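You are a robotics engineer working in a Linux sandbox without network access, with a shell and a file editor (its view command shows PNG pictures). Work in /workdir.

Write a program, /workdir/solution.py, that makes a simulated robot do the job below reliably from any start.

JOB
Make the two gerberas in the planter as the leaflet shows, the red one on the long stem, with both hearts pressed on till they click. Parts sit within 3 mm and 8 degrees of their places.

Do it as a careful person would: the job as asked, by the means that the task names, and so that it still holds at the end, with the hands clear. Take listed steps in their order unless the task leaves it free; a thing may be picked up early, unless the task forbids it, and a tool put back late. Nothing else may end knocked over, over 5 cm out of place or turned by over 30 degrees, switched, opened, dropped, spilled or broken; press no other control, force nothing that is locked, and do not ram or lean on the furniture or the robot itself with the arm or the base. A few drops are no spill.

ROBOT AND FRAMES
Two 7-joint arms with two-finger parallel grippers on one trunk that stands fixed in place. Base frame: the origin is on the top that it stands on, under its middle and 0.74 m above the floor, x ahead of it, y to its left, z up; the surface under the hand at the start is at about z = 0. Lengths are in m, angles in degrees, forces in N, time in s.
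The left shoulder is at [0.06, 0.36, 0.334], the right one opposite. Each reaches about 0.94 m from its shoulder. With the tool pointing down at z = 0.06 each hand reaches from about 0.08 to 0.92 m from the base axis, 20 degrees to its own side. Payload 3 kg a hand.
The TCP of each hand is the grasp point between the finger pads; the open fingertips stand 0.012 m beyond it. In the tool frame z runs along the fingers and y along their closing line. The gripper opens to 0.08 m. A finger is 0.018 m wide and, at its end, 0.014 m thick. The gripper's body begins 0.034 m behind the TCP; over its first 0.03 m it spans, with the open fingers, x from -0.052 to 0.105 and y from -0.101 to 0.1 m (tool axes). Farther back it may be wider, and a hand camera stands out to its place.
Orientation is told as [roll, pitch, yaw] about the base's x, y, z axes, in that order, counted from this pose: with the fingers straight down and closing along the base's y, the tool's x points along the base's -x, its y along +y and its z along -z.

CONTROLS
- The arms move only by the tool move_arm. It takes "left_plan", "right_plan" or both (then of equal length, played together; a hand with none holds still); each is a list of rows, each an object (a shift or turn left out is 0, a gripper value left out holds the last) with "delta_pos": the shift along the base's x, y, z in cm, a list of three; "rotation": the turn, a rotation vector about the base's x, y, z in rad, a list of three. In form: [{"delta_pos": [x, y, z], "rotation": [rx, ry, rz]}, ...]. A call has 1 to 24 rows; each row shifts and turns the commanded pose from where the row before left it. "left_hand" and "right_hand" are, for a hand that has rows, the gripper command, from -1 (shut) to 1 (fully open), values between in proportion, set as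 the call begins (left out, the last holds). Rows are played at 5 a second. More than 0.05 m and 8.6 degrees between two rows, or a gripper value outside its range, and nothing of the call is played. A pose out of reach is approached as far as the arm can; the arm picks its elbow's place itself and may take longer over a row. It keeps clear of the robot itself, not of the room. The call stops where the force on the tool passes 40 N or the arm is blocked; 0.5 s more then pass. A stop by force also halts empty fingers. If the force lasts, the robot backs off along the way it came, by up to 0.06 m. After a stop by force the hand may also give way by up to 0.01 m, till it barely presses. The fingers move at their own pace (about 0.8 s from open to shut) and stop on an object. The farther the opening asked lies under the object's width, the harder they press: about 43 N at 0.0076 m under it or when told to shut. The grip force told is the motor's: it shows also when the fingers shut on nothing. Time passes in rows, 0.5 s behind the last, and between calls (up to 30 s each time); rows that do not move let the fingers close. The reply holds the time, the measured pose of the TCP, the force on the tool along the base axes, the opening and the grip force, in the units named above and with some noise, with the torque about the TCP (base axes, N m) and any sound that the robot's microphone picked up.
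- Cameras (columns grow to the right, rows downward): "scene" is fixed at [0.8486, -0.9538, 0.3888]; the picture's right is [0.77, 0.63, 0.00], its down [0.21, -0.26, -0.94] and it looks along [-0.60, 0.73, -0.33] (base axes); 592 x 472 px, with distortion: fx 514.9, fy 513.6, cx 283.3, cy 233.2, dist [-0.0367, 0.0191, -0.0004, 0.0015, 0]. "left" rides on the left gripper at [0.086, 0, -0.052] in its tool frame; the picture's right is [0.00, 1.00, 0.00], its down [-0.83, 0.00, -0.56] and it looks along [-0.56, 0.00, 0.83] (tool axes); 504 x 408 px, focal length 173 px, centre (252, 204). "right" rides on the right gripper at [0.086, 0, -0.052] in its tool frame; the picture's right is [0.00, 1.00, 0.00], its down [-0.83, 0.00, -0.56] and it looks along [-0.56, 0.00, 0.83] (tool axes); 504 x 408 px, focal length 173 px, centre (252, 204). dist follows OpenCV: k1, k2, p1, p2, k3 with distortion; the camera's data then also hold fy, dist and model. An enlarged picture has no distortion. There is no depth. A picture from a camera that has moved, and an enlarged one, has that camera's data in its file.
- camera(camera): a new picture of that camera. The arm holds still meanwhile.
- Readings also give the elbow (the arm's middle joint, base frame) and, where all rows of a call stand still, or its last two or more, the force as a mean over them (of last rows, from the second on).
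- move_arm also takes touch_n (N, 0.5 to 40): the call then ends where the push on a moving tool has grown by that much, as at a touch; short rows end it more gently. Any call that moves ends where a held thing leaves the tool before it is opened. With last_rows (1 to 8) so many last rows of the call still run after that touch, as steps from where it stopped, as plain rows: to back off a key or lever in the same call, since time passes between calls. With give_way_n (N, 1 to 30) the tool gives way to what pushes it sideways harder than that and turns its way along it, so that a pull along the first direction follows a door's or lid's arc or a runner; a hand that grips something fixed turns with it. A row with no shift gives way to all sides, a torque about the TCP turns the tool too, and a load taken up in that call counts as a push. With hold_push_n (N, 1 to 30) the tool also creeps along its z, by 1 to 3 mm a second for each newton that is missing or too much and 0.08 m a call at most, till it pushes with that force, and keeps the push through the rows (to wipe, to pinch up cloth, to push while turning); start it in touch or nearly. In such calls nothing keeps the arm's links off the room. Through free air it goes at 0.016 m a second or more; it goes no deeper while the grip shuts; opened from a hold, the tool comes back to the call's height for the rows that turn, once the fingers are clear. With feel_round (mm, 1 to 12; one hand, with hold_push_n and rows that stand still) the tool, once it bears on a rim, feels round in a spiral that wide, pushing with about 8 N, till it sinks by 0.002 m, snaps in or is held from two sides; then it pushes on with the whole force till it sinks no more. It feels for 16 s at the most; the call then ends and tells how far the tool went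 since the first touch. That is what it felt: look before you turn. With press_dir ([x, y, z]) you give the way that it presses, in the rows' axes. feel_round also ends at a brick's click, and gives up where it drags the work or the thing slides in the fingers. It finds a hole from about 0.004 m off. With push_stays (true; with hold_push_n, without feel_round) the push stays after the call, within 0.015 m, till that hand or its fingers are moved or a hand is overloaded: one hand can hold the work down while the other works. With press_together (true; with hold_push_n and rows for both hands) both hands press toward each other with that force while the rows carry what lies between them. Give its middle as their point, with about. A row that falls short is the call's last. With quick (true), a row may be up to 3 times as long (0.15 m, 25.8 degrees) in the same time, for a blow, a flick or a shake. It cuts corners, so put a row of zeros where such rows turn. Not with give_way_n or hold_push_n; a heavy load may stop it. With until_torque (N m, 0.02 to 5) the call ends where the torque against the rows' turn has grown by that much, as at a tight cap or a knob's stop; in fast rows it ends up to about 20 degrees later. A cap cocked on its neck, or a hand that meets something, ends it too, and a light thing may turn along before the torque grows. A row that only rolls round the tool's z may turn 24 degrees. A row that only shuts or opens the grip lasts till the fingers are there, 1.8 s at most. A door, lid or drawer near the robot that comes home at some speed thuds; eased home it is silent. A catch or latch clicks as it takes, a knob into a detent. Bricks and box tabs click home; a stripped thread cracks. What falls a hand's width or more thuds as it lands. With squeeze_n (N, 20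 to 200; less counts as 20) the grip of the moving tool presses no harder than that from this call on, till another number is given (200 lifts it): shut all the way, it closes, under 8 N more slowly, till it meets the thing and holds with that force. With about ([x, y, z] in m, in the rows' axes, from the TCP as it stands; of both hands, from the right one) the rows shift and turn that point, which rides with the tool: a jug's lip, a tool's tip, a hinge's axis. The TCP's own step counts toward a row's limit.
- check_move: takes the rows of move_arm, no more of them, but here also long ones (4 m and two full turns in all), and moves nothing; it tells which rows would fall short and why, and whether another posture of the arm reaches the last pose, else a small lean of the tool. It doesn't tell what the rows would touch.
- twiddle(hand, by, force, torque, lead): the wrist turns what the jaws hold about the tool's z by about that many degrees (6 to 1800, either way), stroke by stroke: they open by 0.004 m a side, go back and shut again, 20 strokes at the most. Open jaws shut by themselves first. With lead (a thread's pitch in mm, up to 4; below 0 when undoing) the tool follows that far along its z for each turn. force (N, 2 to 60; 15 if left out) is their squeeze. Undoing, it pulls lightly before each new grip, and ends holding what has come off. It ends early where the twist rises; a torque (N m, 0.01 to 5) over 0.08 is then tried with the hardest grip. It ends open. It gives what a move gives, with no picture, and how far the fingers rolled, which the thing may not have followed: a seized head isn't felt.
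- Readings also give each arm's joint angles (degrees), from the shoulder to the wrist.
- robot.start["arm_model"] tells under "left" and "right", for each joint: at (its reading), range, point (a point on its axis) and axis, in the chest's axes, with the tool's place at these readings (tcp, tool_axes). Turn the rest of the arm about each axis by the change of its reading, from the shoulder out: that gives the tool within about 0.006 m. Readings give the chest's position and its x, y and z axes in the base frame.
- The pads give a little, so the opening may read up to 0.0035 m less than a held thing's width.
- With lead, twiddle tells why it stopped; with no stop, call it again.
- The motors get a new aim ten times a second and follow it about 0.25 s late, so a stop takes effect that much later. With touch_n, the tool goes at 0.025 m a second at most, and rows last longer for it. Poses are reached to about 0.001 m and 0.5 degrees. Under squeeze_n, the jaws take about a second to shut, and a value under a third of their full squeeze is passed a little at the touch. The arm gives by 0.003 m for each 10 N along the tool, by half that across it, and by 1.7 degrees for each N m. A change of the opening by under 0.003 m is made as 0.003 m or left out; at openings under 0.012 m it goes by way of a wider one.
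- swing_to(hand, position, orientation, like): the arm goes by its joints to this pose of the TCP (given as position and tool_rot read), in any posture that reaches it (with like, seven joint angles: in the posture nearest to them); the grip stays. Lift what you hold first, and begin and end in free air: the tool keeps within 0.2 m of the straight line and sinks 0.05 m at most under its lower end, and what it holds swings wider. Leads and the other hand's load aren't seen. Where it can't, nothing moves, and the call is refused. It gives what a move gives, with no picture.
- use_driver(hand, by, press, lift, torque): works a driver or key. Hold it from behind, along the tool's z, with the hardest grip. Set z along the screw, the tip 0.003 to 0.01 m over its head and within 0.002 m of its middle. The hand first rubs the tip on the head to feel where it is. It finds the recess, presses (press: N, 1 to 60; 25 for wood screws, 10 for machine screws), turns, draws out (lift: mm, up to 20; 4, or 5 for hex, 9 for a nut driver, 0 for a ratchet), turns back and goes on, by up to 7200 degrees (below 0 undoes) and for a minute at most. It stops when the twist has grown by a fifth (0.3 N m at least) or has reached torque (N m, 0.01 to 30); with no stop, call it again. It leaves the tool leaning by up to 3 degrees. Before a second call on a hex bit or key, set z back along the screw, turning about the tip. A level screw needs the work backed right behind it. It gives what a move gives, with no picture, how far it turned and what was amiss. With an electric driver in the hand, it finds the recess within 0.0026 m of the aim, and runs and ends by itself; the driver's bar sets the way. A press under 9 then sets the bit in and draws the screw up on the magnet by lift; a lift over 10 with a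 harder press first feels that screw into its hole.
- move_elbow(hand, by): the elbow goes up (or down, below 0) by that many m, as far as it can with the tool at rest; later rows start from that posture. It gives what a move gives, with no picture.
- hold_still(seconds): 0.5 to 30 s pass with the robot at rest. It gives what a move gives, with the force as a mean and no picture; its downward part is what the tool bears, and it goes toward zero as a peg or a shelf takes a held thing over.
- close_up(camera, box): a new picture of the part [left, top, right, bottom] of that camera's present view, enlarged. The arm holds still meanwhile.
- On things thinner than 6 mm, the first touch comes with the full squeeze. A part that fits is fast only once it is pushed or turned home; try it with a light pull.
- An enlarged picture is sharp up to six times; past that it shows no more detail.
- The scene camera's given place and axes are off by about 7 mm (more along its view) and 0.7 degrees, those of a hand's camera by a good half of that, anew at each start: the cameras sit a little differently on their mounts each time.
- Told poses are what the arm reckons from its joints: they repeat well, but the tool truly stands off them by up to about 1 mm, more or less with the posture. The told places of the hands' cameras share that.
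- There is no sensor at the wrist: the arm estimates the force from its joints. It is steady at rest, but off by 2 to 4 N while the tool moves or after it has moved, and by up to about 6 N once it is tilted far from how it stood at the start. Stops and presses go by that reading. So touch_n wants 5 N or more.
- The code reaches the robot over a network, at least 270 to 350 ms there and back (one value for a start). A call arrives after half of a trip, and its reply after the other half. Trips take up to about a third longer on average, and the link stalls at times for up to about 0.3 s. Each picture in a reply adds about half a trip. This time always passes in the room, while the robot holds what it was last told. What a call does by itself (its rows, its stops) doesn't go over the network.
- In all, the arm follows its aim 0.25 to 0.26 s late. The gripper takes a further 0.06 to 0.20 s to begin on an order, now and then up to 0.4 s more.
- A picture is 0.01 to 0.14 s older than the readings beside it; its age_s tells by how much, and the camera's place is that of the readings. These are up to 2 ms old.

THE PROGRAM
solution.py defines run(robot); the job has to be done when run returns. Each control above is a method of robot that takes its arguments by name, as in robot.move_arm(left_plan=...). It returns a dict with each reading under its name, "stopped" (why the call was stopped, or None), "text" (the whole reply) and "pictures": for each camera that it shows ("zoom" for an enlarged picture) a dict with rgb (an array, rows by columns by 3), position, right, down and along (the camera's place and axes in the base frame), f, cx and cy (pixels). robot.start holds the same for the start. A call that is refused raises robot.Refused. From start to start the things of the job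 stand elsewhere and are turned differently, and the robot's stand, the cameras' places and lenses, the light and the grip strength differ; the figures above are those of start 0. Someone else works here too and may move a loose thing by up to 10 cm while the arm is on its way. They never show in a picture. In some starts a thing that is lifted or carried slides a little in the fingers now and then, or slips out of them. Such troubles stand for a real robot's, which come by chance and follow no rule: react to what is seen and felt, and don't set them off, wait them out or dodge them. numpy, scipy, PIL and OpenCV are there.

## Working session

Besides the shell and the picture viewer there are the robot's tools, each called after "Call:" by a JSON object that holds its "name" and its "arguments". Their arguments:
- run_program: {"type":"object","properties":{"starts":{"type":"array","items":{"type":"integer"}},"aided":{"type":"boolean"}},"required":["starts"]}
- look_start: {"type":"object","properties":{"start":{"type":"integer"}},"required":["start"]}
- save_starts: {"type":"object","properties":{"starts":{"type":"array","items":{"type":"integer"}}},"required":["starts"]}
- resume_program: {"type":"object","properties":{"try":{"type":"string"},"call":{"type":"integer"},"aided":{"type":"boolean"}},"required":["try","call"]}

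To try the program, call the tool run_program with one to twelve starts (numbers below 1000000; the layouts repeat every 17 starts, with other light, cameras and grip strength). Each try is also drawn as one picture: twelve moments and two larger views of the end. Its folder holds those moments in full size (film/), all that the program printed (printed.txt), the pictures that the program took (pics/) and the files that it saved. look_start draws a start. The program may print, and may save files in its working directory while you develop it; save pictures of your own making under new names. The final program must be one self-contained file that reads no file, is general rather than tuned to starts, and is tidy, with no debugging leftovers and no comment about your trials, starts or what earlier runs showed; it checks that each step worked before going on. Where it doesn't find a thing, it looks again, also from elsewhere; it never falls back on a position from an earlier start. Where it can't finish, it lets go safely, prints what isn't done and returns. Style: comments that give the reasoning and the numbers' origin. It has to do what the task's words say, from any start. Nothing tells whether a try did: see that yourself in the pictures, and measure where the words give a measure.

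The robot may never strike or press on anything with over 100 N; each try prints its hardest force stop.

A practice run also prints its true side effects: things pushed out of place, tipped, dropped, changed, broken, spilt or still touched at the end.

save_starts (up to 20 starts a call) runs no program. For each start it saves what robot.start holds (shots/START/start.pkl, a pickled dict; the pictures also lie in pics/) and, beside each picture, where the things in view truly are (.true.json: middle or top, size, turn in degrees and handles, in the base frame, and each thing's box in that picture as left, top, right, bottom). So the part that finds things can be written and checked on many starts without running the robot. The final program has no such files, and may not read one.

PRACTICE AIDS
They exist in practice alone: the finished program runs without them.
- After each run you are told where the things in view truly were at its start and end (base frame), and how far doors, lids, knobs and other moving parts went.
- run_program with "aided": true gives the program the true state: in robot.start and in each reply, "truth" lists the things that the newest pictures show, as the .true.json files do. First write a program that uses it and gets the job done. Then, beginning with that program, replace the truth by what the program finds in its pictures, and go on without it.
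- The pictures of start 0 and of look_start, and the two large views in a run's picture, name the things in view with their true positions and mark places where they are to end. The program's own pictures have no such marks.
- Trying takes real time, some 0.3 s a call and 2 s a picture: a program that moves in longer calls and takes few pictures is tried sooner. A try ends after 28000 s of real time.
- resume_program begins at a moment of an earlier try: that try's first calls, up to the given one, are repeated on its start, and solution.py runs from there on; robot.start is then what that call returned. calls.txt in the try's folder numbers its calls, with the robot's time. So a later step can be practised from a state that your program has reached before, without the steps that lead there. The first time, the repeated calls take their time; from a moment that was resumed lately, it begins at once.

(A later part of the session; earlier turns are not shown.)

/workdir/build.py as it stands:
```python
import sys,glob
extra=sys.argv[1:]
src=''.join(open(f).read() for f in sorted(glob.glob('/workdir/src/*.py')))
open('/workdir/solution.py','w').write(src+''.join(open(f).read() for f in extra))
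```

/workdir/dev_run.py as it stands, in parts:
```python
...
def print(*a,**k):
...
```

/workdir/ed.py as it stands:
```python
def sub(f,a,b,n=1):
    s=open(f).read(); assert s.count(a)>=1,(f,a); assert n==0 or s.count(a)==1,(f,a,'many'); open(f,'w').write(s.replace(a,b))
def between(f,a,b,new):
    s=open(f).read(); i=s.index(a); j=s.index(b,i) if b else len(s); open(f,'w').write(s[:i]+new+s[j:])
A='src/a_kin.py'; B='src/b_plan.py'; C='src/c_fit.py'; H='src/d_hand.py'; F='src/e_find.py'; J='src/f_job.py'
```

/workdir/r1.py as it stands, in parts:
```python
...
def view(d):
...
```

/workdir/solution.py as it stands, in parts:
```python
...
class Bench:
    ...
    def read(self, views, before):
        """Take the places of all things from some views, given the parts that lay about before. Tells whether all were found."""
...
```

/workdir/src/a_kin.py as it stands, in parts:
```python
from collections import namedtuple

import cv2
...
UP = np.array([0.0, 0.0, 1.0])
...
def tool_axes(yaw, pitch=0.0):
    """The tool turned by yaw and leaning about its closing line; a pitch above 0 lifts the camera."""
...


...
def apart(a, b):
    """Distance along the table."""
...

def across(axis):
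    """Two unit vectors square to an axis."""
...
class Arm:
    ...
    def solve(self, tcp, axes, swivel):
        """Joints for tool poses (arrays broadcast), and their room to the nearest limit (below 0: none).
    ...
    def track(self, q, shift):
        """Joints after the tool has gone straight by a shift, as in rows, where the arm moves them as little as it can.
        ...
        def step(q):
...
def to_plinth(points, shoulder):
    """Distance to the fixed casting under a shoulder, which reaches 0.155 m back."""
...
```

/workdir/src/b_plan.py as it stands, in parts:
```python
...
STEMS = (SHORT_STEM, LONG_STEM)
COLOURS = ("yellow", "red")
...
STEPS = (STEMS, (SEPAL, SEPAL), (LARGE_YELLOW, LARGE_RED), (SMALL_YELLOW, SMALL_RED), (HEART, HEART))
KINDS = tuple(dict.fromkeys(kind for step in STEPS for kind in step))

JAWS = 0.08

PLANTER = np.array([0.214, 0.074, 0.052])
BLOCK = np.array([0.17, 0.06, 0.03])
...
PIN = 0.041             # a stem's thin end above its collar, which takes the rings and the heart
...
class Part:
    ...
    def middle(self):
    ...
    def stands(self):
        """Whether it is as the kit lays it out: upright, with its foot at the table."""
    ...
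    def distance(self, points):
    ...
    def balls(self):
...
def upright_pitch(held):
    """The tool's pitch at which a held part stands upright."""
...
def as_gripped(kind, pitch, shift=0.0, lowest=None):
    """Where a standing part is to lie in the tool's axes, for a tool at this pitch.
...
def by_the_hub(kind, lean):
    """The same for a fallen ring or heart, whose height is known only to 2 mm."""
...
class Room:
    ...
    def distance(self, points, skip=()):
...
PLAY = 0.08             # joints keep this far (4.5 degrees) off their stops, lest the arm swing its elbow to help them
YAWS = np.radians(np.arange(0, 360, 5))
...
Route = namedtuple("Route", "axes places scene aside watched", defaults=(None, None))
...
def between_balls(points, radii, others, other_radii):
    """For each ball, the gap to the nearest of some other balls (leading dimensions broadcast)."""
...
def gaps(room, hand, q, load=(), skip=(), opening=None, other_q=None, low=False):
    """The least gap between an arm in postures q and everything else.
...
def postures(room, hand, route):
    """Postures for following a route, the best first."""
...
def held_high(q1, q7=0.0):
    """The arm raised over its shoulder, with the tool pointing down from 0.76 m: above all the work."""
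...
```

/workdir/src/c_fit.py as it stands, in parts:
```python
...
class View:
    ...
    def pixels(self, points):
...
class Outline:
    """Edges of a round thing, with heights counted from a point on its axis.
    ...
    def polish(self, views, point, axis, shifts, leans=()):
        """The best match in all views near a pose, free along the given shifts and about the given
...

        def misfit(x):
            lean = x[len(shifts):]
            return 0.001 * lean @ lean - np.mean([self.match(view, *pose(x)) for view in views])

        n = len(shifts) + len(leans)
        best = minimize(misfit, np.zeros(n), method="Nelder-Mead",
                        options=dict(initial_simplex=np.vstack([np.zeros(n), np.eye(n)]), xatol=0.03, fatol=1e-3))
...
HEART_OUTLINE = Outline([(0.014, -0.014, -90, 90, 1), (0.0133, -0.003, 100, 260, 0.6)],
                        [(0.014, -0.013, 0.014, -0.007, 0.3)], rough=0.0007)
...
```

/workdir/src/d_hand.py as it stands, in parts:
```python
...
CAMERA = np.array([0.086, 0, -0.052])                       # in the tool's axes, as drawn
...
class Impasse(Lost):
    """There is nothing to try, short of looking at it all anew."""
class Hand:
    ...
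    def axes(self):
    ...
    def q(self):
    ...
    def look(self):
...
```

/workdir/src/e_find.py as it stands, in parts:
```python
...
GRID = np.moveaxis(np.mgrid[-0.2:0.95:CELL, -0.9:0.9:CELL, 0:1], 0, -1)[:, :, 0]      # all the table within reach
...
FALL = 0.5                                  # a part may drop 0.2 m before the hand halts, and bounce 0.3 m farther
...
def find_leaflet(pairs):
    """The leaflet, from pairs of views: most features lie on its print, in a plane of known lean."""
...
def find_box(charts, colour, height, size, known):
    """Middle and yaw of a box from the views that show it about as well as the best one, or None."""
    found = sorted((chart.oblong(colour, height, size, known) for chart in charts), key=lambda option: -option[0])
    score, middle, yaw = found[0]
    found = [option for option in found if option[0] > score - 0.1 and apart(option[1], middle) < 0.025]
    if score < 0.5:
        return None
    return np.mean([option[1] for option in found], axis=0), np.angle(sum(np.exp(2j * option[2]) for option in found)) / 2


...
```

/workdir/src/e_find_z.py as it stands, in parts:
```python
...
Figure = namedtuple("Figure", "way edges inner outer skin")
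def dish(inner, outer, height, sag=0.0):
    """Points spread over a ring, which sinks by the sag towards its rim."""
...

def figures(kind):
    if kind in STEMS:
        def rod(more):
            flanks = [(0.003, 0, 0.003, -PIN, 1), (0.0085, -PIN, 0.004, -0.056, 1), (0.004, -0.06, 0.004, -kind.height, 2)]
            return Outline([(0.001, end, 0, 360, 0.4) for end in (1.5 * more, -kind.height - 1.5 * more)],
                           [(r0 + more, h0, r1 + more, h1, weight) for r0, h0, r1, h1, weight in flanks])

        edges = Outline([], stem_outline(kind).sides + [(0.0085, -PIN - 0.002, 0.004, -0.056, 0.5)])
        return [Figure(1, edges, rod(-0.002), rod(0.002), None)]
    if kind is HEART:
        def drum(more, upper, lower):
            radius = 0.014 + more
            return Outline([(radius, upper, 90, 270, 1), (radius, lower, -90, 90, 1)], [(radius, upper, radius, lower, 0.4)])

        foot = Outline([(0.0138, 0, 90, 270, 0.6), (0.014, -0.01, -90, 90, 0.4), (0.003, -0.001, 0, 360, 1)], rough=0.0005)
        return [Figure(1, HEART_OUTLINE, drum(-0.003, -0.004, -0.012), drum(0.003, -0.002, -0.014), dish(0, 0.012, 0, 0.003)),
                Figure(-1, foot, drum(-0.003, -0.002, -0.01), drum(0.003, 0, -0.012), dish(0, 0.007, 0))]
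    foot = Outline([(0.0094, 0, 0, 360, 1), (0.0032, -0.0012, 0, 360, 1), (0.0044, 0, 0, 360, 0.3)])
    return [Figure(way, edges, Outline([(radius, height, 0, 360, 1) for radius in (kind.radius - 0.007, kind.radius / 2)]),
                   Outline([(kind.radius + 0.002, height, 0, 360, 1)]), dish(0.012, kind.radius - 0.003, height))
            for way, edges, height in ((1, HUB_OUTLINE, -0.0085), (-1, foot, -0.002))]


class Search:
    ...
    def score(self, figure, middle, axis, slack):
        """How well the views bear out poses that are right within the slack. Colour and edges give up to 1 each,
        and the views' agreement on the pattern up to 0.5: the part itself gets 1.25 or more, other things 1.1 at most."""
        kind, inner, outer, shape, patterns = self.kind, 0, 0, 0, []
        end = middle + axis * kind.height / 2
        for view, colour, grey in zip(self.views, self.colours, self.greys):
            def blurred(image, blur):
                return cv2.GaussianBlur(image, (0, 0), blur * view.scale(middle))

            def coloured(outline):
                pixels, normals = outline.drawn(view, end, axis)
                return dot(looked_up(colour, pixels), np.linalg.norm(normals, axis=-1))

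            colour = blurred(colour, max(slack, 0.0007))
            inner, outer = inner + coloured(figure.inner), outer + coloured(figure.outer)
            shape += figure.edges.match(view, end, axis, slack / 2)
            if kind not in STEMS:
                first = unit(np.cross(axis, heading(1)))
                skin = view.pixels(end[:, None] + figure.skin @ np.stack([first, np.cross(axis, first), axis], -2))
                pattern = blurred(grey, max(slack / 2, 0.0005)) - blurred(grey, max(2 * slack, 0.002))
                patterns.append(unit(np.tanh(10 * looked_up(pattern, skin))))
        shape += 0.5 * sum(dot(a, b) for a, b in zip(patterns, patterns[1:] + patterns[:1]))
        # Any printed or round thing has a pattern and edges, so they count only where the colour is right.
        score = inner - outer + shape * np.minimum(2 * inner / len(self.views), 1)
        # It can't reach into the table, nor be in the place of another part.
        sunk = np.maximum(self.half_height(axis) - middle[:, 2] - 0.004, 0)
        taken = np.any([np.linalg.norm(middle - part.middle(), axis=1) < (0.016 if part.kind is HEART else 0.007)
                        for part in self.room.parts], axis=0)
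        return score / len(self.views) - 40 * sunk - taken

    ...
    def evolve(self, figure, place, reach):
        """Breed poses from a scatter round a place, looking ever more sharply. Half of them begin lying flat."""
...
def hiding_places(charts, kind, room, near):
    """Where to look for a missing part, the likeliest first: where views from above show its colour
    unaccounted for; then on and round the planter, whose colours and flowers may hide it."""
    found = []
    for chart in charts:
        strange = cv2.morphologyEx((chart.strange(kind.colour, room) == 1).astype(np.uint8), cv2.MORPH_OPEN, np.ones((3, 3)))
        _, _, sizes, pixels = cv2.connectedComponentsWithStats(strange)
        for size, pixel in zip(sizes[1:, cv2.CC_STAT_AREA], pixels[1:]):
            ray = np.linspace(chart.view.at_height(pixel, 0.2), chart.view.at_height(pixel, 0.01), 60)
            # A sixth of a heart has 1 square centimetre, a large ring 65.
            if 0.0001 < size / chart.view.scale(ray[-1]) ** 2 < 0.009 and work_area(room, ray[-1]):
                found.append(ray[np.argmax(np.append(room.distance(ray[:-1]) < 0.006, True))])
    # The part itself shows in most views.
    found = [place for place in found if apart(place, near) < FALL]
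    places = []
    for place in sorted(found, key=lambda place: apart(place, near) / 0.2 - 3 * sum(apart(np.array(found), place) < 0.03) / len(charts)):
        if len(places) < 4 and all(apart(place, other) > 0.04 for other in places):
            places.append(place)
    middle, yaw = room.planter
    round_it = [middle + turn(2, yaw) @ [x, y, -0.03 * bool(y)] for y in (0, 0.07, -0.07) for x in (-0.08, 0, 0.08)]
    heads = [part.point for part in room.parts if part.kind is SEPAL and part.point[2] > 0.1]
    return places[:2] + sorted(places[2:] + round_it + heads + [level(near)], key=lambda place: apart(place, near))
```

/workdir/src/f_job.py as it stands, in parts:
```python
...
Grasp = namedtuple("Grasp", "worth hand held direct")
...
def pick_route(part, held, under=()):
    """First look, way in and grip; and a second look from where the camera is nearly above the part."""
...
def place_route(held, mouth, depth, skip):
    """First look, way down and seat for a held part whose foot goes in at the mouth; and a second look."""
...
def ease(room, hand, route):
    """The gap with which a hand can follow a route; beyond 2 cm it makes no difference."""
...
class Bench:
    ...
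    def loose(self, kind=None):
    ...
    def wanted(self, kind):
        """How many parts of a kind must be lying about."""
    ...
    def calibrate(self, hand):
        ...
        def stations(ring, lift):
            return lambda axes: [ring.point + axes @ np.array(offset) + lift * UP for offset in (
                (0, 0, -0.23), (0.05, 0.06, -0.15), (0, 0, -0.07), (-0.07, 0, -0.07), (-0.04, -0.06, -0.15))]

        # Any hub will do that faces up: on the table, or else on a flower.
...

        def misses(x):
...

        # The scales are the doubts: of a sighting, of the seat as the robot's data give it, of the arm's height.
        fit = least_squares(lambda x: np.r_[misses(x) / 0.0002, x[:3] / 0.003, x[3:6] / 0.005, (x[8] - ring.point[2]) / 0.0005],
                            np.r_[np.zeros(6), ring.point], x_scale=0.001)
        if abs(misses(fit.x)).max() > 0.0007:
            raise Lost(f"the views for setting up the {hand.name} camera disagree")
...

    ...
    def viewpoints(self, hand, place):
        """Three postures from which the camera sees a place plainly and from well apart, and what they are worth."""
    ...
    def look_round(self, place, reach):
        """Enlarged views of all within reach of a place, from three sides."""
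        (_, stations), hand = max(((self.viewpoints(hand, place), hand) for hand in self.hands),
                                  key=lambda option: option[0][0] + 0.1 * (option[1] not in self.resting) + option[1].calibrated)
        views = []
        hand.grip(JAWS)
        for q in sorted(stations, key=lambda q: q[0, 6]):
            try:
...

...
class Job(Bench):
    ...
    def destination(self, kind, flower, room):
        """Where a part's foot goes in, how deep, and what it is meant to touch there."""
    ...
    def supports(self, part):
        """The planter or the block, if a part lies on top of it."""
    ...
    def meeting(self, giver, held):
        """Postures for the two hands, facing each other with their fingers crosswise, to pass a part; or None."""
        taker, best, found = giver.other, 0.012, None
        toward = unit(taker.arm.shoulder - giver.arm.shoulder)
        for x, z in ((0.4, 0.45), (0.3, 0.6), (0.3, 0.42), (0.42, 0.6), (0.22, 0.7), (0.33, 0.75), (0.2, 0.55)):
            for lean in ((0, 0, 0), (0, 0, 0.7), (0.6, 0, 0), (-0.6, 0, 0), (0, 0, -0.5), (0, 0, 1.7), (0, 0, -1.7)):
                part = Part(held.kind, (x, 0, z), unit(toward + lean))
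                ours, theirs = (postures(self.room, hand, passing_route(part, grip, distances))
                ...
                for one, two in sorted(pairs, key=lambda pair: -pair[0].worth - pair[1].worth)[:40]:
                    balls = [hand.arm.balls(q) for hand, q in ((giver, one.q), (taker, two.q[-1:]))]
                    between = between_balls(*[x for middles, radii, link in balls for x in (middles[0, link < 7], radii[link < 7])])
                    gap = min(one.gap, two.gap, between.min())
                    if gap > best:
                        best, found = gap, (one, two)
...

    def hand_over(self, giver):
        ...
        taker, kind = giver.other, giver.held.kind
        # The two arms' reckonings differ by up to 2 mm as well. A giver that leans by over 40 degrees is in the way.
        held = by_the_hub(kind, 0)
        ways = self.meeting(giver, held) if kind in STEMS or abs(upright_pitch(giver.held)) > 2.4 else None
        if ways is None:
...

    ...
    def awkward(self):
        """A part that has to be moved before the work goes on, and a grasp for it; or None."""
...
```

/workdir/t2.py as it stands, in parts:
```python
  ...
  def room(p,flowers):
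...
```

Call:
{"name": "run_program", "arguments": {"starts": [121], "aided": true}}

```text
start 121: the program ran to its end; ended at 3 s after 5 calls; force stops 0; side effects: none; picture: runs/036_start121/film.png
truly, at the start (base frame, m): stick planter middle [0.337, 0.206, 0.026], turned -145.0 degrees; long green stem middle [0.409, 0.134, 0.083], turned -45.0 degrees; green sepal ring middle [0.48, 0.381, 0.006], turned -70.0 degrees; large red petal ring middle [0.185, 0.287, 0.006], turned 88.0 degrees; small red petal ring middle [0.313, -0.167, 0.006], turned -173.0 degrees; short green stem middle [0.338, 0.063, 0.066], turned -45.0 degrees; green sepal ring middle [0.175, 0.116, 0.006], turned 123.0 degrees; large yellow petal ring middle [0.277, -0.02, 0.006], turned -144.0 degrees; small yellow petal ring middle [0.588, 0.249, 0.006], turned 134.0 degrees; brown flower heart middle [0.443, 0.073, 0.007], turned 144.0 degrees; brown flower heart middle [0.105, 0.062, 0.007], turned 60.0 degrees; leaflet middle [0.582, -0.028, 0.133], turned -135.0 degrees; stem block middle [0.373, 0.099, 0.015], turned -135.0 degrees
truly, at the end (base frame, m): stick planter middle [0.337, 0.206, 0.026], turned -145.0 degrees; long green stem middle [0.409, 0.134, 0.083], turned -45.0 degrees; green sepal ring middle [0.48, 0.381, 0.006], turned -70.0 degrees; large red petal ring middle [0.185, 0.287, 0.006], turned 88.0 degrees; small red petal ring middle [0.313, -0.167, 0.006], turned -173.0 degrees; short green stem middle [0.338, 0.063, 0.066], turned -45.0 degrees; green sepal ring middle [0.175, 0.116, 0.006], turned 123.0 degrees; large yellow petal ring middle [0.277, -0.02, 0.006], turned -144.0 degrees; small yellow petal ring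 middle [0.588, 0.249, 0.006], turned 134.0 degrees; brown flower heart middle [0.443, 0.073, 0.007], turned 144.0 degrees; brown flower heart middle [0.105, 0.062, 0.007], turned 60.0 degrees; leaflet middle [0.582, -0.028, 0.133], turned -135.0 degrees; stem block middle [0.373, 0.099, 0.015], turned -135.0 degrees
```

```bash
cd /workdir && python3 build.py && ls runs/036*
```

```text
calls.txt
film
film.png
leaf.png
pics
printed.txt
solution.py
```

View /workdir/runs/036_start121/leaf.png

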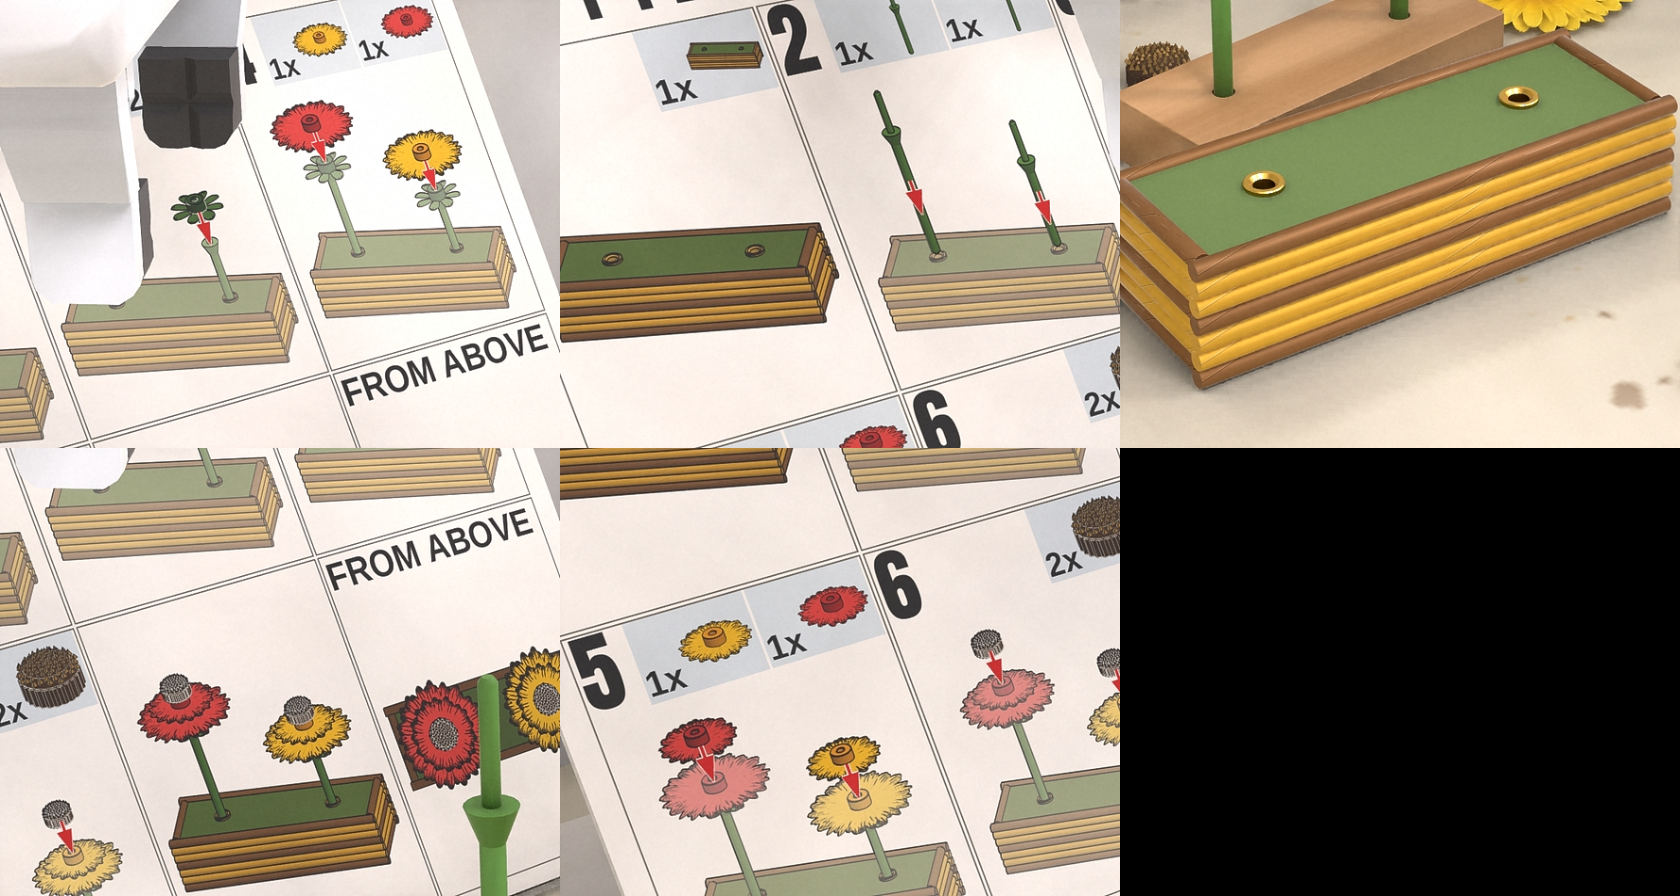

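```bash
cd /workdir && python3 - <<'E'
import ast,re,collections
s=open('solution.py').read(); t=ast.parse(s)
names=collections.Counter(re.findall(r'[A-Za-z_]\w*',s))
defs=set()
for n in ast.walk(t):
    if isinstance(n,(ast.FunctionDef,ast.ClassDef)): defs.add(n.name)
    if isinstance(n,ast.Name) and isinstance(n.ctx,ast.Store): defs.add(n.id)
    if isinstance(n,ast.Attribute) and isinstance(n.ctx,ast.Store): defs.add(n.attr)
    if isinstance(n,ast.alias): defs.add(n.asname or n.name)
print('once:',[d for d in defs if names[d]<2])
for f in ast.walk(t):
    if isinstance(f,ast.FunctionDef):
        st={n.id for n in ast.walk(f) if isinstance(n,ast.Name) and isinstance(n.ctx,ast.Store)}|{a.arg for a in f.args.args}
        ld={n.id for n in ast.walk(f) if isinstance(n,ast.Name) and isinstance(n.ctx,ast.Load)}
        u=st-ld-{'_','self'}
        if u: print(f.name,u)
attr_st={n.attr for n in ast.walk(t) if isinstance(n,ast.Attribute) and isinstance(n.ctx,ast.Store)}
attr_ld={n.attr for n in ast.walk(t) if isinstance(n,ast.Attribute) and isinstance(n.ctx,ast.Load)}
print('attrs',attr_st-attr_ld)
L=s.split('\n'); print(len(L),collections.Counter(min(len(l)//5*5,150) for l in L if len(l)>120))
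for i,l in enumerate(L):
    if len(l)>125: print(i+1,len(l),l.strip()[:170])
E
```

```text
once: ['run']
find_box {'yaw'}
attrs set()
2209 Counter({125: 18, 120: 17, 130: 4, 135: 2, 140: 2})
287 127 STORE_FRONT, STORE_HEIGHT = 0.09, 0.11      # the strip along the wall, behind the leaflet's line, where tape and pens are kept
520 130 for solved, free in (arm.solve(tcp + ups[:, None], axes, np.array([-0.5, 0, 0.5])), arm.track(q + np.zeros((6, 1)), ups)):
704 127 point, _, match = self.polish([view], point, axis, 0.0002 * across(axis), 0.005 * across(axis) if self.leaning else ())
1110 127 cv2.fillConvexPoly(weight, cv2.convexHull(np.clip(self.view.pixels(corners), -9999, 9999).astype(np.int32)), value)
1233 126 return [Figure(1, HEART_OUTLINE, drum(-0.003, -0.004, -0.012), drum(0.003, -0.002, -0.014), dish(0, 0.012, 0, 0.003)),
1287 127 lean = np.pi / 2 + propped * rng.normal(0, 0.3, count) if kind in STEMS else propped * rng.uniform(0, np.pi / 2, count)
1303 131 score, middle, axis = max((self.evolve(figure, place, reach) for figure in figures(self.kind)), key=lambda found: found[0])
1326 137 for place in sorted(found, key=lambda place: apart(place, near) / 0.2 - 3 * sum(apart(np.array(found), place) < 0.03) / len(charts)):
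1384 126 return Route(axes[(axes[:, 2, 2] < -0.3) & (tips > 0.001)], places, scene, *((aside, near_edge) if part.stands() else ()))
1583 129 """Take the places of all things from some views, given the parts that lay about before. Tells whether all were found."""
1612 127 same = [old for old in before if old.kind is part.kind and old.sure and apart(old.middle(), part.middle()) < 0.006]
1661 126 for way in postures(self.room, hand, Route(tool_axes(YAWS), stations(ring, lift), dict(opening=0.08)))[:1]]
1687 128 fit = least_squares(lambda x: np.r_[misses(x) / 0.0002, x[:3] / 0.003, x[3:6] / 0.005, (x[8] - ring.point[2]) / 0.0005],
1737 129 key=lambda option: option[0][0] + 0.1 * (option[1] not in self.resting) + option[1].calibrated)
1842 142 grips = [(0.003 * abs(lean) + cost, grip(kind, lean)) for lean in LEANS for cost, grip in ((0, by_the_hub), (0.002, upside_down))]
1846 130 return max((Grasp(min(ease(self.room, hand, pick_route(part, held, self.supports(part))), 0.01) - cost, hand, held, False)
1999 126 placer = max(self.hands, key=lambda h: ease(room, h, place_route(as_gripped(kind, 0), *target)) + 0.002 * (h is hand))
2044 132 between = between_balls(*[x for middles, radii, link in balls for x in (middles[0, link < 7], radii[link < 7])])
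2053 127 """Pass a part that is held the wrong way up to the other hand, which takes it from its top. Tells whether it could."""
2130 139 part, grasp = self.awkward() or max(options, key=lambda option: option[1].worth + 0.1 * option[1].direct, default=(None, None))
2137 143 if hand.held.kind is kind and (kind in STEMS or not hand.askew) and (-0.3 if kind in STEMS else -0.1) < upright_pitch(hand.held) < 0.8:
```

```bash
cd /workdir && for f in src/*.py; do awk -v f=$f 'length>120{print f":"FNR": "$0}' $f; done
```

```text
src/b_plan.py:31: STORE_FRONT, STORE_HEIGHT = 0.09, 0.11      # the strip along the wall, behind the leaflet's line, where tape and pens are kept
src/b_plan.py:131:         return np.array([middle + up * slope + side * half * np.cross(UP, back) for up in (0.02, 1) for side in (-1, 1)])
src/b_plan.py:264:         for solved, free in (arm.solve(tcp + ups[:, None], axes, np.array([-0.5, 0, 0.5])), arm.track(q + np.zeros((6, 1)), ups)):
src/c_fit.py:124:         point, _, match = self.polish([view], point, axis, 0.0002 * across(axis), 0.005 * across(axis) if self.leaning else ())
src/d_hand.py:192:         tiles, counts = np.unique(np.floor(whole.pixels(places) / whole.size * 4).astype(int), axis=0, return_counts=True)
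src/e_find.py:114:             cv2.fillConvexPoly(weight, cv2.convexHull(np.clip(self.view.pixels(corners), -9999, 9999).astype(np.int32)), value)
src/e_find.py:176:     return np.mean([option[1] for option in found], axis=0), np.angle(sum(np.exp(2j * option[2]) for option in found)) / 2
src/e_find_z.py:6: # edges: what shows there; inner and outer: just within and without its silhouette; skin: points of its patterned surface.
src/e_find_z.py:20:             flanks = [(0.003, 0, 0.003, -PIN, 1), (0.0085, -PIN, 0.004, -0.056, 1), (0.004, -0.06, 0.004, -kind.height, 2)]
src/e_find_z.py:29:             return Outline([(radius, upper, 90, 270, 1), (radius, lower, -90, 90, 1)], [(radius, upper, radius, lower, 0.4)])
src/e_find_z.py:31:         foot = Outline([(0.0138, 0, 90, 270, 0.6), (0.014, -0.01, -90, 90, 0.4), (0.003, -0.001, 0, 360, 1)], rough=0.0005)
src/e_find_z.py:32:         return [Figure(1, HEART_OUTLINE, drum(-0.003, -0.004, -0.012), drum(0.003, -0.002, -0.014), dish(0, 0.012, 0, 0.003)),
src/e_find_z.py:35:     return [Figure(way, edges, Outline([(radius, height, 0, 360, 1) for radius in (kind.radius - 0.007, kind.radius / 2)]),
src/e_find_z.py:50:         and the views' agreement on the pattern up to 0.5: the part itself gets 1.25 or more, other things 1.1 at most."""
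src/e_find_z.py:86:         lean = np.pi / 2 + propped * rng.normal(0, 0.3, count) if kind in STEMS else propped * rng.uniform(0, np.pi / 2, count)
src/e_find_z.py:102:         score, middle, axis = max((self.evolve(figure, place, reach) for figure in figures(self.kind)), key=lambda found: found[0])
src/e_find_z.py:115:         strange = cv2.morphologyEx((chart.strange(kind.colour, room) == 1).astype(np.uint8), cv2.MORPH_OPEN, np.ones((3, 3)))
src/e_find_z.py:125:     for place in sorted(found, key=lambda place: apart(place, near) / 0.2 - 3 * sum(apart(np.array(found), place) < 0.03) / len(charts)):
src/f_job.py:52:     return Route(axes[(axes[:, 2, 2] < -0.3) & (tips > 0.001)], places, scene, *((aside, near_edge) if part.stands() else ()))
src/f_job.py:130:         """Swing to the first of some postures to which there is a free way; where the arm strays from it, find a new one."""
src/f_job.py:217:         self.room.leaflet = find_leaflet(pairs + [(views[hand][-1], view) for hand, view in overviews]) or self.room.leaflet
src/f_job.py:240:                 goals = [held_high(-np.sign(hand.arm.shoulder[1]) * (inward + more)) for more in (0, 0.2, -0.2, 0.5, -0.5)]
src/f_job.py:251:         """Take the places of all things from some views, given the parts that lay about before. Tells whether all were found."""
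src/f_job.py:268:             near = np.any([apart(GRID, self.lost_at) < FALL] + [apart(GRID, old.point) < 0.16 for old in before], axis=0)
src/f_job.py:277:         complete = complete and room.block is not None and all(len(self.loose(kind)) == self.wanted(kind) for kind in KINDS)
src/f_job.py:280:             same = [old for old in before if old.kind is part.kind and old.sure and apart(old.middle(), part.middle()) < 0.006]
src/f_job.py:329:                    for way in postures(self.room, hand, Route(tool_axes(YAWS), stations(ring, lift), dict(opening=0.08)))[:1]]
src/f_job.py:355:         fit = least_squares(lambda x: np.r_[misses(x) / 0.0002, x[:3] / 0.003, x[3:6] / 0.005, (x[8] - ring.point[2]) / 0.0005],
src/f_job.py:365:         clear = free.min() > PLAY and gaps(self.room, hand, q, other_q=hand.other.q, low=True, **route.scene).min() > 0.008
src/f_job.py:385:             return Route(tool_axes(YAWS[::3]), lambda axes: [place + axes @ ([out, 0, -above] - CAMERA)], dict(opening=JAWS))
src/f_job.py:405:                                   key=lambda option: option[0][0] + 0.1 * (option[1] not in self.resting) + option[1].calibrated)
src/f_job.py:417:         """Find how a part lies near a place, if it is there; one that shows off the middle or faintly gets a second look."""
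src/f_job.py:484:         """The best grasp: one with which the part goes straight to its flower, else one to fetch it to a better place."""
src/f_job.py:510:             grips = [(0.003 * abs(lean) + cost, grip(kind, lean)) for lean in LEANS for cost, grip in ((0, by_the_hub), (0.002, upside_down))]
src/f_job.py:514:         return max((Grasp(min(ease(self.room, hand, pick_route(part, held, self.supports(part))), 0.01) - cost, hand, held, False)
src/f_job.py:608:         """Whether the camera finds a flower as it should be with this part. The ring below may pass for a missing one."""
src/f_job.py:665:         free = np.minimum.reduce([room.distance(grid + 0.01 * UP)] + [to_plinth(grid, h.arm.shoulder) for h in self.hands])
src/f_job.py:667:         placer = max(self.hands, key=lambda h: ease(room, h, place_route(as_gripped(kind, 0), *target)) + 0.002 * (h is hand))
src/f_job.py:712:                     between = between_balls(*[x for middles, radii, link in balls for x in (middles[0, link < 7], radii[link < 7])])
src/f_job.py:721:         """Pass a part that is held the wrong way up to the other hand, which takes it from its top. Tells whether it could."""
src/f_job.py:798:             part, grasp = self.awkward() or max(options, key=lambda option: option[1].worth + 0.1 * option[1].direct, default=(None, None))
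src/f_job.py:805:         if hand.held.kind is kind and (kind in STEMS or not hand.askew) and (-0.3 if kind in STEMS else -0.1) < upright_pitch(hand.held) < 0.8:
src/f_job.py:863:         missing = [f"the {COLOURS[flower]} flower lacks its " + ", ".join(step[flower].name for step in STEPS[len(parts):])
```

```bash
cd /workdir && rm -rf src_bak6 && cp -r src src_bak6 && cat > /tmp/e.py <<'E'
from ed import *
Z='src/e_find_z.py'
sub(A,'from collections import namedtuple\n','''"""Make the two potted gerberas: stems, sepal rings, large rings, small rings and hearts, in the leaflet's order.

1. The hand cameras find the leaflet by stereo, which tells where the wall is. From high above they then
   find the planter, the stem block and the loose parts by colour and size, to a few millimetres.
2. A ring's hole catches a stem's tip from 1.9 mm off, and the cameras sit some 4 mm off their told places.
   So each camera is first set up on a ring's hub, and every part, socket and tip is measured anew from
   close by, by fitting its outline to enlarged pictures.
3. The robot keeps clear of itself but not of the room, so postures and ways are planned here, with the
   arms as strings of balls. Whichever hand has the more room takes a part; the other waits up high.
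4. Each step is checked: a grip by the opening, a seat by touch, depth and a look, a heart by its click.
   A part that was moved or has fallen is searched for from several sides, and laid ready again.

Lengths are in m, angles in rad and places in the base frame, unless something else is said.
"""
from collections import namedtuple
''')
sub(B,'''STORE_FRONT, STORE_HEIGHT = 0.09, 0.11      # the strip along the wall, behind the leaflet's line, where tape and pens are kept''',
'''# The strip along the wall, behind the leaflet's lower edge, where things like tape and pens are kept.
STORE_FRONT, STORE_HEIGHT = 0.09, 0.11''')
sub(B,'''        return np.array([middle + up * slope + side * half * np.cross(UP, back) for up in (0.02, 1) for side in (-1, 1)])''',
'''        sideways = half * np.cross(UP, back)
        return np.array([middle + up * slope + side * sideways for up in (0.02, 1) for side in (-1, 1)])''')
sub(B,'''        for solved, free in (arm.solve(tcp + ups[:, None], axes, np.array([-0.5, 0, 0.5])), arm.track(q + np.zeros((6, 1)), ups)):''',
'''        for solved, free in (arm.solve(tcp + ups[:, None], axes, np.array([-0.5, 0, 0.5])),
                             arm.track(q + np.zeros((6, 1)), ups)):''')
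sub(B,'''JAWS = 0.08

PLANTER''','''JAWS = 0.08             # the gripper's full opening

# Measured like the kit: length, width and height of the planter and of the block that the stems stand in.
PLANTER''')
sub(C,'''        point, _, match = self.polish([view], point, axis, 0.0002 * across(axis), 0.005 * across(axis) if self.leaning else ())''',
'''        leans = 0.005 * across(axis) if self.leaning else ()
        point, _, match = self.polish([view], point, axis, 0.0002 * across(axis), leans)''')
sub(H,'''        tiles, counts = np.unique(np.floor(whole.pixels(places) / whole.size * 4).astype(int), axis=0, return_counts=True)
        for (i, j), count in zip(tiles, counts):''','''        tiles = np.floor(whole.pixels(places) / whole.size * 4).astype(int)
        for (i, j), count in zip(*np.unique(tiles, axis=0, return_counts=True)):''')
sub(F,'''            cv2.fillConvexPoly(weight, cv2.convexHull(np.clip(self.view.pixels(corners), -9999, 9999).astype(np.int32)), value)''',
'''            pixels = np.clip(self.view.pixels(corners), -9999, 9999).astype(np.int32)
            cv2.fillConvexPoly(weight, cv2.convexHull(pixels), value)''')
sub(F,'''    score, middle, yaw = found[0]
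''','''    score, middle, _ = found[0]
''')
sub(F,'''    return np.mean([option[1] for option in found], axis=0), np.angle(sum(np.exp(2j * option[2]) for option in found)) / 2''',
'''    _, middles, yaws = map(np.array, zip(*found))
    # A box is the same after half a turn, so twice its yaw is averaged.
    return middles.mean(0), np.angle(np.exp(2j * yaws).sum()) / 2''')
sub(Z,'''# edges: what shows there; inner and outer: just within and without its silhouette; skin: points of its patterned surface.''',
'''# edges: what shows there; inner and outer: just within and without its silhouette;
# skin: points of its patterned surface.''')
sub(Z,'''def figures(kind):
''','''def figures(kind):
    """How a part looks from either end; radii and heights as for the outlines above."""
''')
sub(Z,'''            flanks = [(0.003, 0, 0.003, -PIN, 1), (0.0085, -PIN, 0.004, -0.056, 1), (0.004, -0.06, 0.004, -kind.height, 2)]''',
'''            flanks = [(0.003, 0, 0.003, -PIN, 1), (0.0085, -PIN, 0.004, -0.056, 1),
                      (0.004, -0.06, 0.004, -kind.height, 2)]''')
sub(Z,'''            return Outline([(radius, upper, 90, 270, 1), (radius, lower, -90, 90, 1)], [(radius, upper, radius, lower, 0.4)])''',
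'''            return Outline([(radius, upper, 90, 270, 1), (radius, lower, -90, 90, 1)],
                           [(radius, upper, radius, lower, 0.4)])''')
sub(Z,'''        foot = Outline([(0.0138, 0, 90, 270, 0.6), (0.014, -0.01, -90, 90, 0.4), (0.003, -0.001, 0, 360, 1)], rough=0.0005)
        return [Figure(1, HEART_OUTLINE, drum(-0.003, -0.004, -0.012), drum(0.003, -0.002, -0.014), dish(0, 0.012, 0, 0.003)),''',
'''        foot = Outline([(0.0138, 0, 90, 270, 0.6), (0.014, -0.01, -90, 90, 0.4), (0.003, -0.001, 0, 360, 1)],
                       rough=0.0005)
        dome = dish(0, 0.012, 0, 0.003)
        return [Figure(1, HEART_OUTLINE, drum(-0.003, -0.004, -0.012), drum(0.003, -0.002, -0.014), dome),''')
sub(Z,'''    return [Figure(way, edges, Outline([(radius, height, 0, 360, 1) for radius in (kind.radius - 0.007, kind.radius / 2)]),''',
'''    return [Figure(way, edges, Outline([(r, height, 0, 360, 1) for r in (kind.radius - 0.007, kind.radius / 2)]),''')
sub(Z,'''        """How well the views bear out poses that are right within the slack. Colour and edges give up to 1 each,
        and the views' agreement on the pattern up to 0.5: the part itself gets 1.25 or more, other things 1.1 at most."""''',
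'''        """How well the views bear out poses that are right within the slack.

        Colour and edges give up to 1 each, and the views' agreement on the pattern up to 0.5;
        so it takes more than one of them to get well over 1."""''')
sub(Z,'''        lean = np.pi / 2 + propped * rng.normal(0, 0.3, count) if kind in STEMS else propped * rng.uniform(0, np.pi / 2, count)''',
'''        if kind in STEMS:
            lean = np.pi / 2 + propped * rng.normal(0, 0.3, count)
        else:
            lean = propped * rng.uniform(0, np.pi / 2, count)''')
sub(Z,'''        score, middle, axis = max((self.evolve(figure, place, reach) for figure in figures(self.kind)), key=lambda found: found[0])''',
'''        score, middle, axis = max((self.evolve(figure, place, reach) for figure in figures(self.kind)),
                                  key=lambda found: found[0])''')
sub(Z,'''        strange = cv2.morphologyEx((chart.strange(kind.colour, room) == 1).astype(np.uint8), cv2.MORPH_OPEN, np.ones((3, 3)))
''','''        strange = (chart.strange(kind.colour, room) == 1).astype(np.uint8)
        strange = cv2.morphologyEx(strange, cv2.MORPH_OPEN, np.ones((3, 3)))
''')
sub(Z,'''    # The part itself shows in most views.
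    found = [place for place in found if apart(place, near) < FALL]
    places = []
    for place in sorted(found, key=lambda place: apart(place, near) / 0.2 - 3 * sum(apart(np.array(found), place) < 0.03) / len(charts)):
''','''    found = [place for place in found if apart(place, near) < FALL]

    def doubt(place):
        # The part itself lies near the hand, and shows in most views.
        return apart(place, near) / 0.2 - 3 * sum(apart(np.array(found), place) < 0.03) / len(charts)

    places = []
    for place in sorted(found, key=doubt):
''')
sub(J,'''    return Route(axes[(axes[:, 2, 2] < -0.3) & (tips > 0.001)], places, scene, *((aside, near_edge) if part.stands() else ()))''',
'''    looks = (aside, near_edge) if part.stands() else ()
    return Route(axes[(axes[:, 2, 2] < -0.3) & (tips > 0.001)], places, scene, *looks)''')
sub(J,'''"""Swing to the first of some postures to which there is a free way; where the arm strays from it, find a new one."""''',
'''"""Swing to the first of some postures that has a free way; where the arm strays from it, find a new one."""''')
sub(J,'''        self.room.leaflet = find_leaflet(pairs + [(views[hand][-1], view) for hand, view in overviews]) or self.room.leaflet''',
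'''        pairs += [(views[hand][-1], view) for hand, view in overviews]
        self.room.leaflet = find_leaflet(pairs) or self.room.leaflet''')
sub(J,'''                goals = [held_high(-np.sign(hand.arm.shoulder[1]) * (inward + more)) for more in (0, 0.2, -0.2, 0.5, -0.5)]''',
'''                side = np.sign(hand.arm.shoulder[1])
                goals = [held_high(-side * (inward + more)) for more in (0, 0.2, -0.2, 0.5, -0.5)]''')
sub(J,'''"""Take the places of all things from some views, given the parts that lay about before. Tells whether all were found."""''',
'''"""Place all things by some views, given the parts that lay about before. Tells whether all were found."""''')
sub(J,'''            near = np.any([apart(GRID, self.lost_at) < FALL] + [apart(GRID, old.point) < 0.16 for old in before], axis=0)
''','''            near = apart(GRID, self.lost_at) < FALL
            for old in before:
                near |= apart(GRID, old.point) < 0.16
''')
sub(J,'''        complete = complete and room.block is not None and all(len(self.loose(kind)) == self.wanted(kind) for kind in KINDS)''',
'''        complete &= room.block is not None and all(len(self.loose(kind)) == self.wanted(kind) for kind in KINDS)''')
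sub(J,'''            same = [old for old in before if old.kind is part.kind and old.sure and apart(old.middle(), part.middle()) < 0.006]''',
'''            same = [old for old in before
                    if old.kind is part.kind and old.sure and apart(old.middle(), part.middle()) < 0.006]''')
sub(J,'''            return lambda axes: [ring.point + axes @ np.array(offset) + lift * UP for offset in (
                (0, 0, -0.23), (0.05, 0.06, -0.15), (0, 0, -0.07), (-0.07, 0, -0.07), (-0.04, -0.06, -0.15))]
''','''            offsets = ((0, 0, -0.23), (0.05, 0.06, -0.15), (0, 0, -0.07), (-0.07, 0, -0.07), (-0.04, -0.06, -0.15))
            return Route(tool_axes(YAWS), lambda axes: [ring.point + axes @ offset + lift * UP for offset in offsets],
                         dict(opening=JAWS))
''')
sub(J,'''for way in postures(self.room, hand, Route(tool_axes(YAWS), stations(ring, lift), dict(opening=0.08)))[:1]]''','''for way in postures(self.room, hand, stations(ring, lift))[:1]]''')
sub(J,'''        # The scales are the doubts: of a sighting, of the seat as the robot's data give it, of the arm's height.
        fit = least_squares(lambda x: np.r_[misses(x) / 0.0002, x[:3] / 0.003, x[3:6] / 0.005, (x[8] - ring.point[2]) / 0.0005],
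                            np.r_[np.zeros(6), ring.point], x_scale=0.001)
''','''        def misfit(x):
            # The scales are the doubts: of a sighting, of the seat as the robot's data give it, of the arm's height.
            return np.r_[misses(x) / 0.0002, x[:3] / 0.003, x[3:6] / 0.005, (x[8] - ring.point[2]) / 0.0005]

        fit = least_squares(misfit, np.r_[np.zeros(6), ring.point], x_scale=0.001)
''')
sub(J,'''        clear = free.min() > PLAY and gaps(self.room, hand, q, other_q=hand.other.q, low=True, **route.scene).min() > 0.008''',
'''        gap = gaps(self.room, hand, q, other_q=hand.other.q, low=True, **route.scene).min()
        clear = free.min() > PLAY and gap > 0.008''')
sub(J,'''            return Route(tool_axes(YAWS[::3]), lambda axes: [place + axes @ ([out, 0, -above] - CAMERA)], dict(opening=JAWS))''',
'''            offset = [out, 0, -above] - CAMERA
            return Route(tool_axes(YAWS[::3]), lambda axes: [place + axes @ offset], dict(opening=JAWS))''')
sub(J,'''        (_, stations), hand = max(((self.viewpoints(hand, place), hand) for hand in self.hands),
                                  key=lambda option: option[0][0] + 0.1 * (option[1] not in self.resting) + option[1].calibrated)
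        views = []
''','''        options = {hand: self.viewpoints(hand, place) for hand in self.hands}
        hand = max(self.hands, key=lambda hand: options[hand][0] + 0.1 * (hand not in self.resting) + hand.calibrated)
        stations, views = options[hand][1], []
''')
sub(J,'''"""Find how a part lies near a place, if it is there; one that shows off the middle or faintly gets a second look."""''',
'''"""Find how a part lies near a place, if it is there; one that shows far out or faintly gets a second look."""''')
sub(J,'''"""The best grasp: one with which the part goes straight to its flower, else one to fetch it to a better place."""''',
'''"""The best grasp with which the part goes straight to its flower; else one to fetch it to a better place."""''')
sub(J,'''            grips = [(0.003 * abs(lean) + cost, grip(kind, lean)) for lean in LEANS for cost, grip in ((0, by_the_hub), (0.002, upside_down))]''',
'''            grips = [(0.003 * abs(lean) + cost, grip(kind, lean))
                     for lean in LEANS for cost, grip in ((0, by_the_hub), (0.002, upside_down))]''')
sub(J,'''        return max((Grasp(min(ease(self.room, hand, pick_route(part, held, self.supports(part))), 0.01) - cost, hand, held, False)
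                    for cost, held in grips for hand in self.hands), key=lambda grasp: grasp.worth)''',
'''        routes = [(cost, held, pick_route(part, held, self.supports(part))) for cost, held in grips]
        return max((Grasp(min(ease(self.room, hand, route), 0.01) - cost, hand, held, False)
                    for cost, held, route in routes for hand in self.hands), key=lambda grasp: grasp.worth)''')
sub(J,'''"""Whether the camera finds a flower as it should be with this part. The ring below may pass for a missing one."""''',
'''"""Whether a flower looks as it should with this part on it. The ring below may pass for a missing one."""''')
sub(J,'''        free = np.minimum.reduce([room.distance(grid + 0.01 * UP)] + [to_plinth(grid, h.arm.shoulder) for h in self.hands])
        target = self.destination(kind, flower, room)
        placer = max(self.hands, key=lambda h: ease(room, h, place_route(as_gripped(kind, 0), *target)) + 0.002 * (h is hand))
''','''        plinths = [to_plinth(grid, either.arm.shoulder) for either in self.hands]
        free = np.minimum.reduce([room.distance(grid + 0.01 * UP), *plinths])
        target = self.destination(kind, flower, room)
        placing = place_route(as_gripped(kind, 0), *target)
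        placer = max(self.hands, key=lambda either: ease(room, either, placing) + 0.002 * (either is hand))
''')
sub(J,'''                    balls = [hand.arm.balls(q) for hand, q in ((giver, one.q), (taker, two.q[-1:]))]
                    between = between_balls(*[x for middles, radii, link in balls for x in (middles[0, link < 7], radii[link < 7])])
                    gap = min(one.gap, two.gap, between.min())
''','''                    between = between_balls(*fingerless(giver, one.q[0]), *fingerless(taker, two.q[-1]))
                    gap = min(one.gap, two.gap, between.min())
''')
sub(J,'''        """Postures for the two hands, facing each other with their fingers crosswise, to pass a part; or None."""
''','''        """Postures for the two hands, facing each other with their fingers crosswise, to pass a part; or None."""
        def fingerless(hand, q):
            middles, radii, link = hand.arm.balls(q)
            return middles[link < 7], radii[link < 7]

''')
sub(J,'''"""Pass a part that is held the wrong way up to the other hand, which takes it from its top. Tells whether it could."""''',
'''"""Pass a part that is held the wrong way up to the other hand, top first. Tells whether it could."""''')
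sub(J,'''        # The two arms' reckonings differ by up to 2 mm as well. A giver that leans by over 40 degrees is in the way.
        held = by_the_hub(kind, 0)
''','''        # The two arms' reckonings differ by up to 2 mm, so the part is taken like a fallen one.
        held = by_the_hub(kind, 0)
        # A giver that leans by over 40 degrees is in the way.
''')
sub(J,'''            part, grasp = self.awkward() or max(options, key=lambda option: option[1].worth + 0.1 * option[1].direct, default=(None, None))
            if part is None:
                raise Impasse(f"the {kind.name} lies where no hand can take it")
''','''            choice = self.awkward() or max(options, key=lambda option: (option[1].direct, option[1].worth), default=None)
            if choice is None:
                raise Impasse(f"the {kind.name} lies where no hand can take it")
            part, grasp = choice
''') if 0 else sub(J,'''            part, grasp = self.awkward() or max(options, key=lambda option: option[1].worth + 0.1 * option[1].direct, default=(None, None))
            if part is None:
''','''            best = max(options, key=lambda option: option[1].worth + 0.1 * option[1].direct, default=(None, None))
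            part, grasp = self.awkward() or best
            if part is None:
''')
sub(J,'''        if hand.held.kind is kind and (kind in STEMS or not hand.askew) and (-0.3 if kind in STEMS else -0.1) < upright_pitch(hand.held) < 0.8:
''','''        # A stem's lean in the fingers is measured, a ring's can't be; and beyond these pitches the camera sees too little.
        upright = (-0.3 if kind in STEMS else -0.1) < upright_pitch(hand.held) < 0.8
        if hand.held.kind is kind and upright and (kind in STEMS or not hand.askew):
''')
sub(J,'''        missing = [f"the {COLOURS[flower]} flower lacks its " + ", ".join(step[flower].name for step in STEPS[len(parts):])
                   for flower, parts in enumerate(self.flowers) if len(parts) < len(STEPS)]
        print("Not done: " + "; ".join(missing + self.undone) if missing + self.undone else "Both gerberas are made.")''',
'''        undone = list(self.undone)
        for flower, parts in enumerate(self.flowers):
            missing = [step[flower].name for step in STEPS[len(parts):]]
            if missing:
                undone.append(f"the {COLOURS[flower]} flower lacks its " + ", ".join(missing))
        print("Not done: " + "; ".join(undone) if undone else "Both gerberas are made.")''')
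E
PYTHONPATH=. python3 /tmp/e.py; for f in src/*.py; do awk -v f=$f 'length>120{print f":"FNR": "$0}' $f; done; grep -n "0\.08\b" src/*.py
```

```text
src/f_job.py:825:         # A stem's lean in the fingers is measured, a ring's can't be; and beyond these pitches the camera sees too little.
src/a_kin.py:217:                                       (0.08, -0.07, 0.042), (0.08, 0, 0.05), (0.035, 0, 0.05))]
src/a_kin.py:221:    + [(6, 0, y, -0.08, 0.028) for y in (-0.073, -0.037, 0, 0.037, 0.073)]
src/b_plan.py:21:JAWS = 0.08             # the gripper's full opening
src/b_plan.py:168:PLAY = 0.08             # joints keep this far (4.5 degrees) off their stops, lest the arm swing its elbow to help them
src/b_plan.py:207:        gap = np.minimum(gap, between_balls(b, r, *other.balls(other_q, 0.08)[:2]) - 0.013)
src/b_plan.py:304:    return between_balls(*hand.arm.balls(q, 0.08)[:2], others, other_radii)
src/b_plan.py:309:    balls, radii, _ = hand.arm.balls(q, 0.08)
src/b_plan.py:323:    free = gaps(room, hand, q, other_q=hand.other.q, opening=0.08)
src/e_find.py:95:                 "wood": [warm > 0.1, warm < 0.4, yellow > 0.08, yellow < 0.4, bright > -0.6],  # (0.2, 0.2, -0.15)
src/e_find.py:153:                    score += 0.08 * (apart(GRID, known[0]) < 0.004)
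src/e_find_z.py:146:    round_it = [middle + turn(2, yaw) @ [x, y, -0.03 * bool(y)] for y in (0, 0.07, -0.07) for x in (-0.08, 0, 0.08)]
src/f_job.py:66:        return [spot - level(axes @ held.middle()) + (height - lowest) * UP for height in (0.08, 0.01, 0)]
src/f_job.py:190:        for spin, lift in ((0, 0.1), (1.0, 0.08), (-2.0, -0.08)):
src/f_job.py:343:        rolls = rolls[gaps(self.room, hand, rolls, opening=0.08) > 0.02]
src/f_job.py:684:        worth = (np.minimum(free - kind.radius, 0.08) - 0.05 * (apart(grid, hand.tcp) + apart(grid, target[0]))
```

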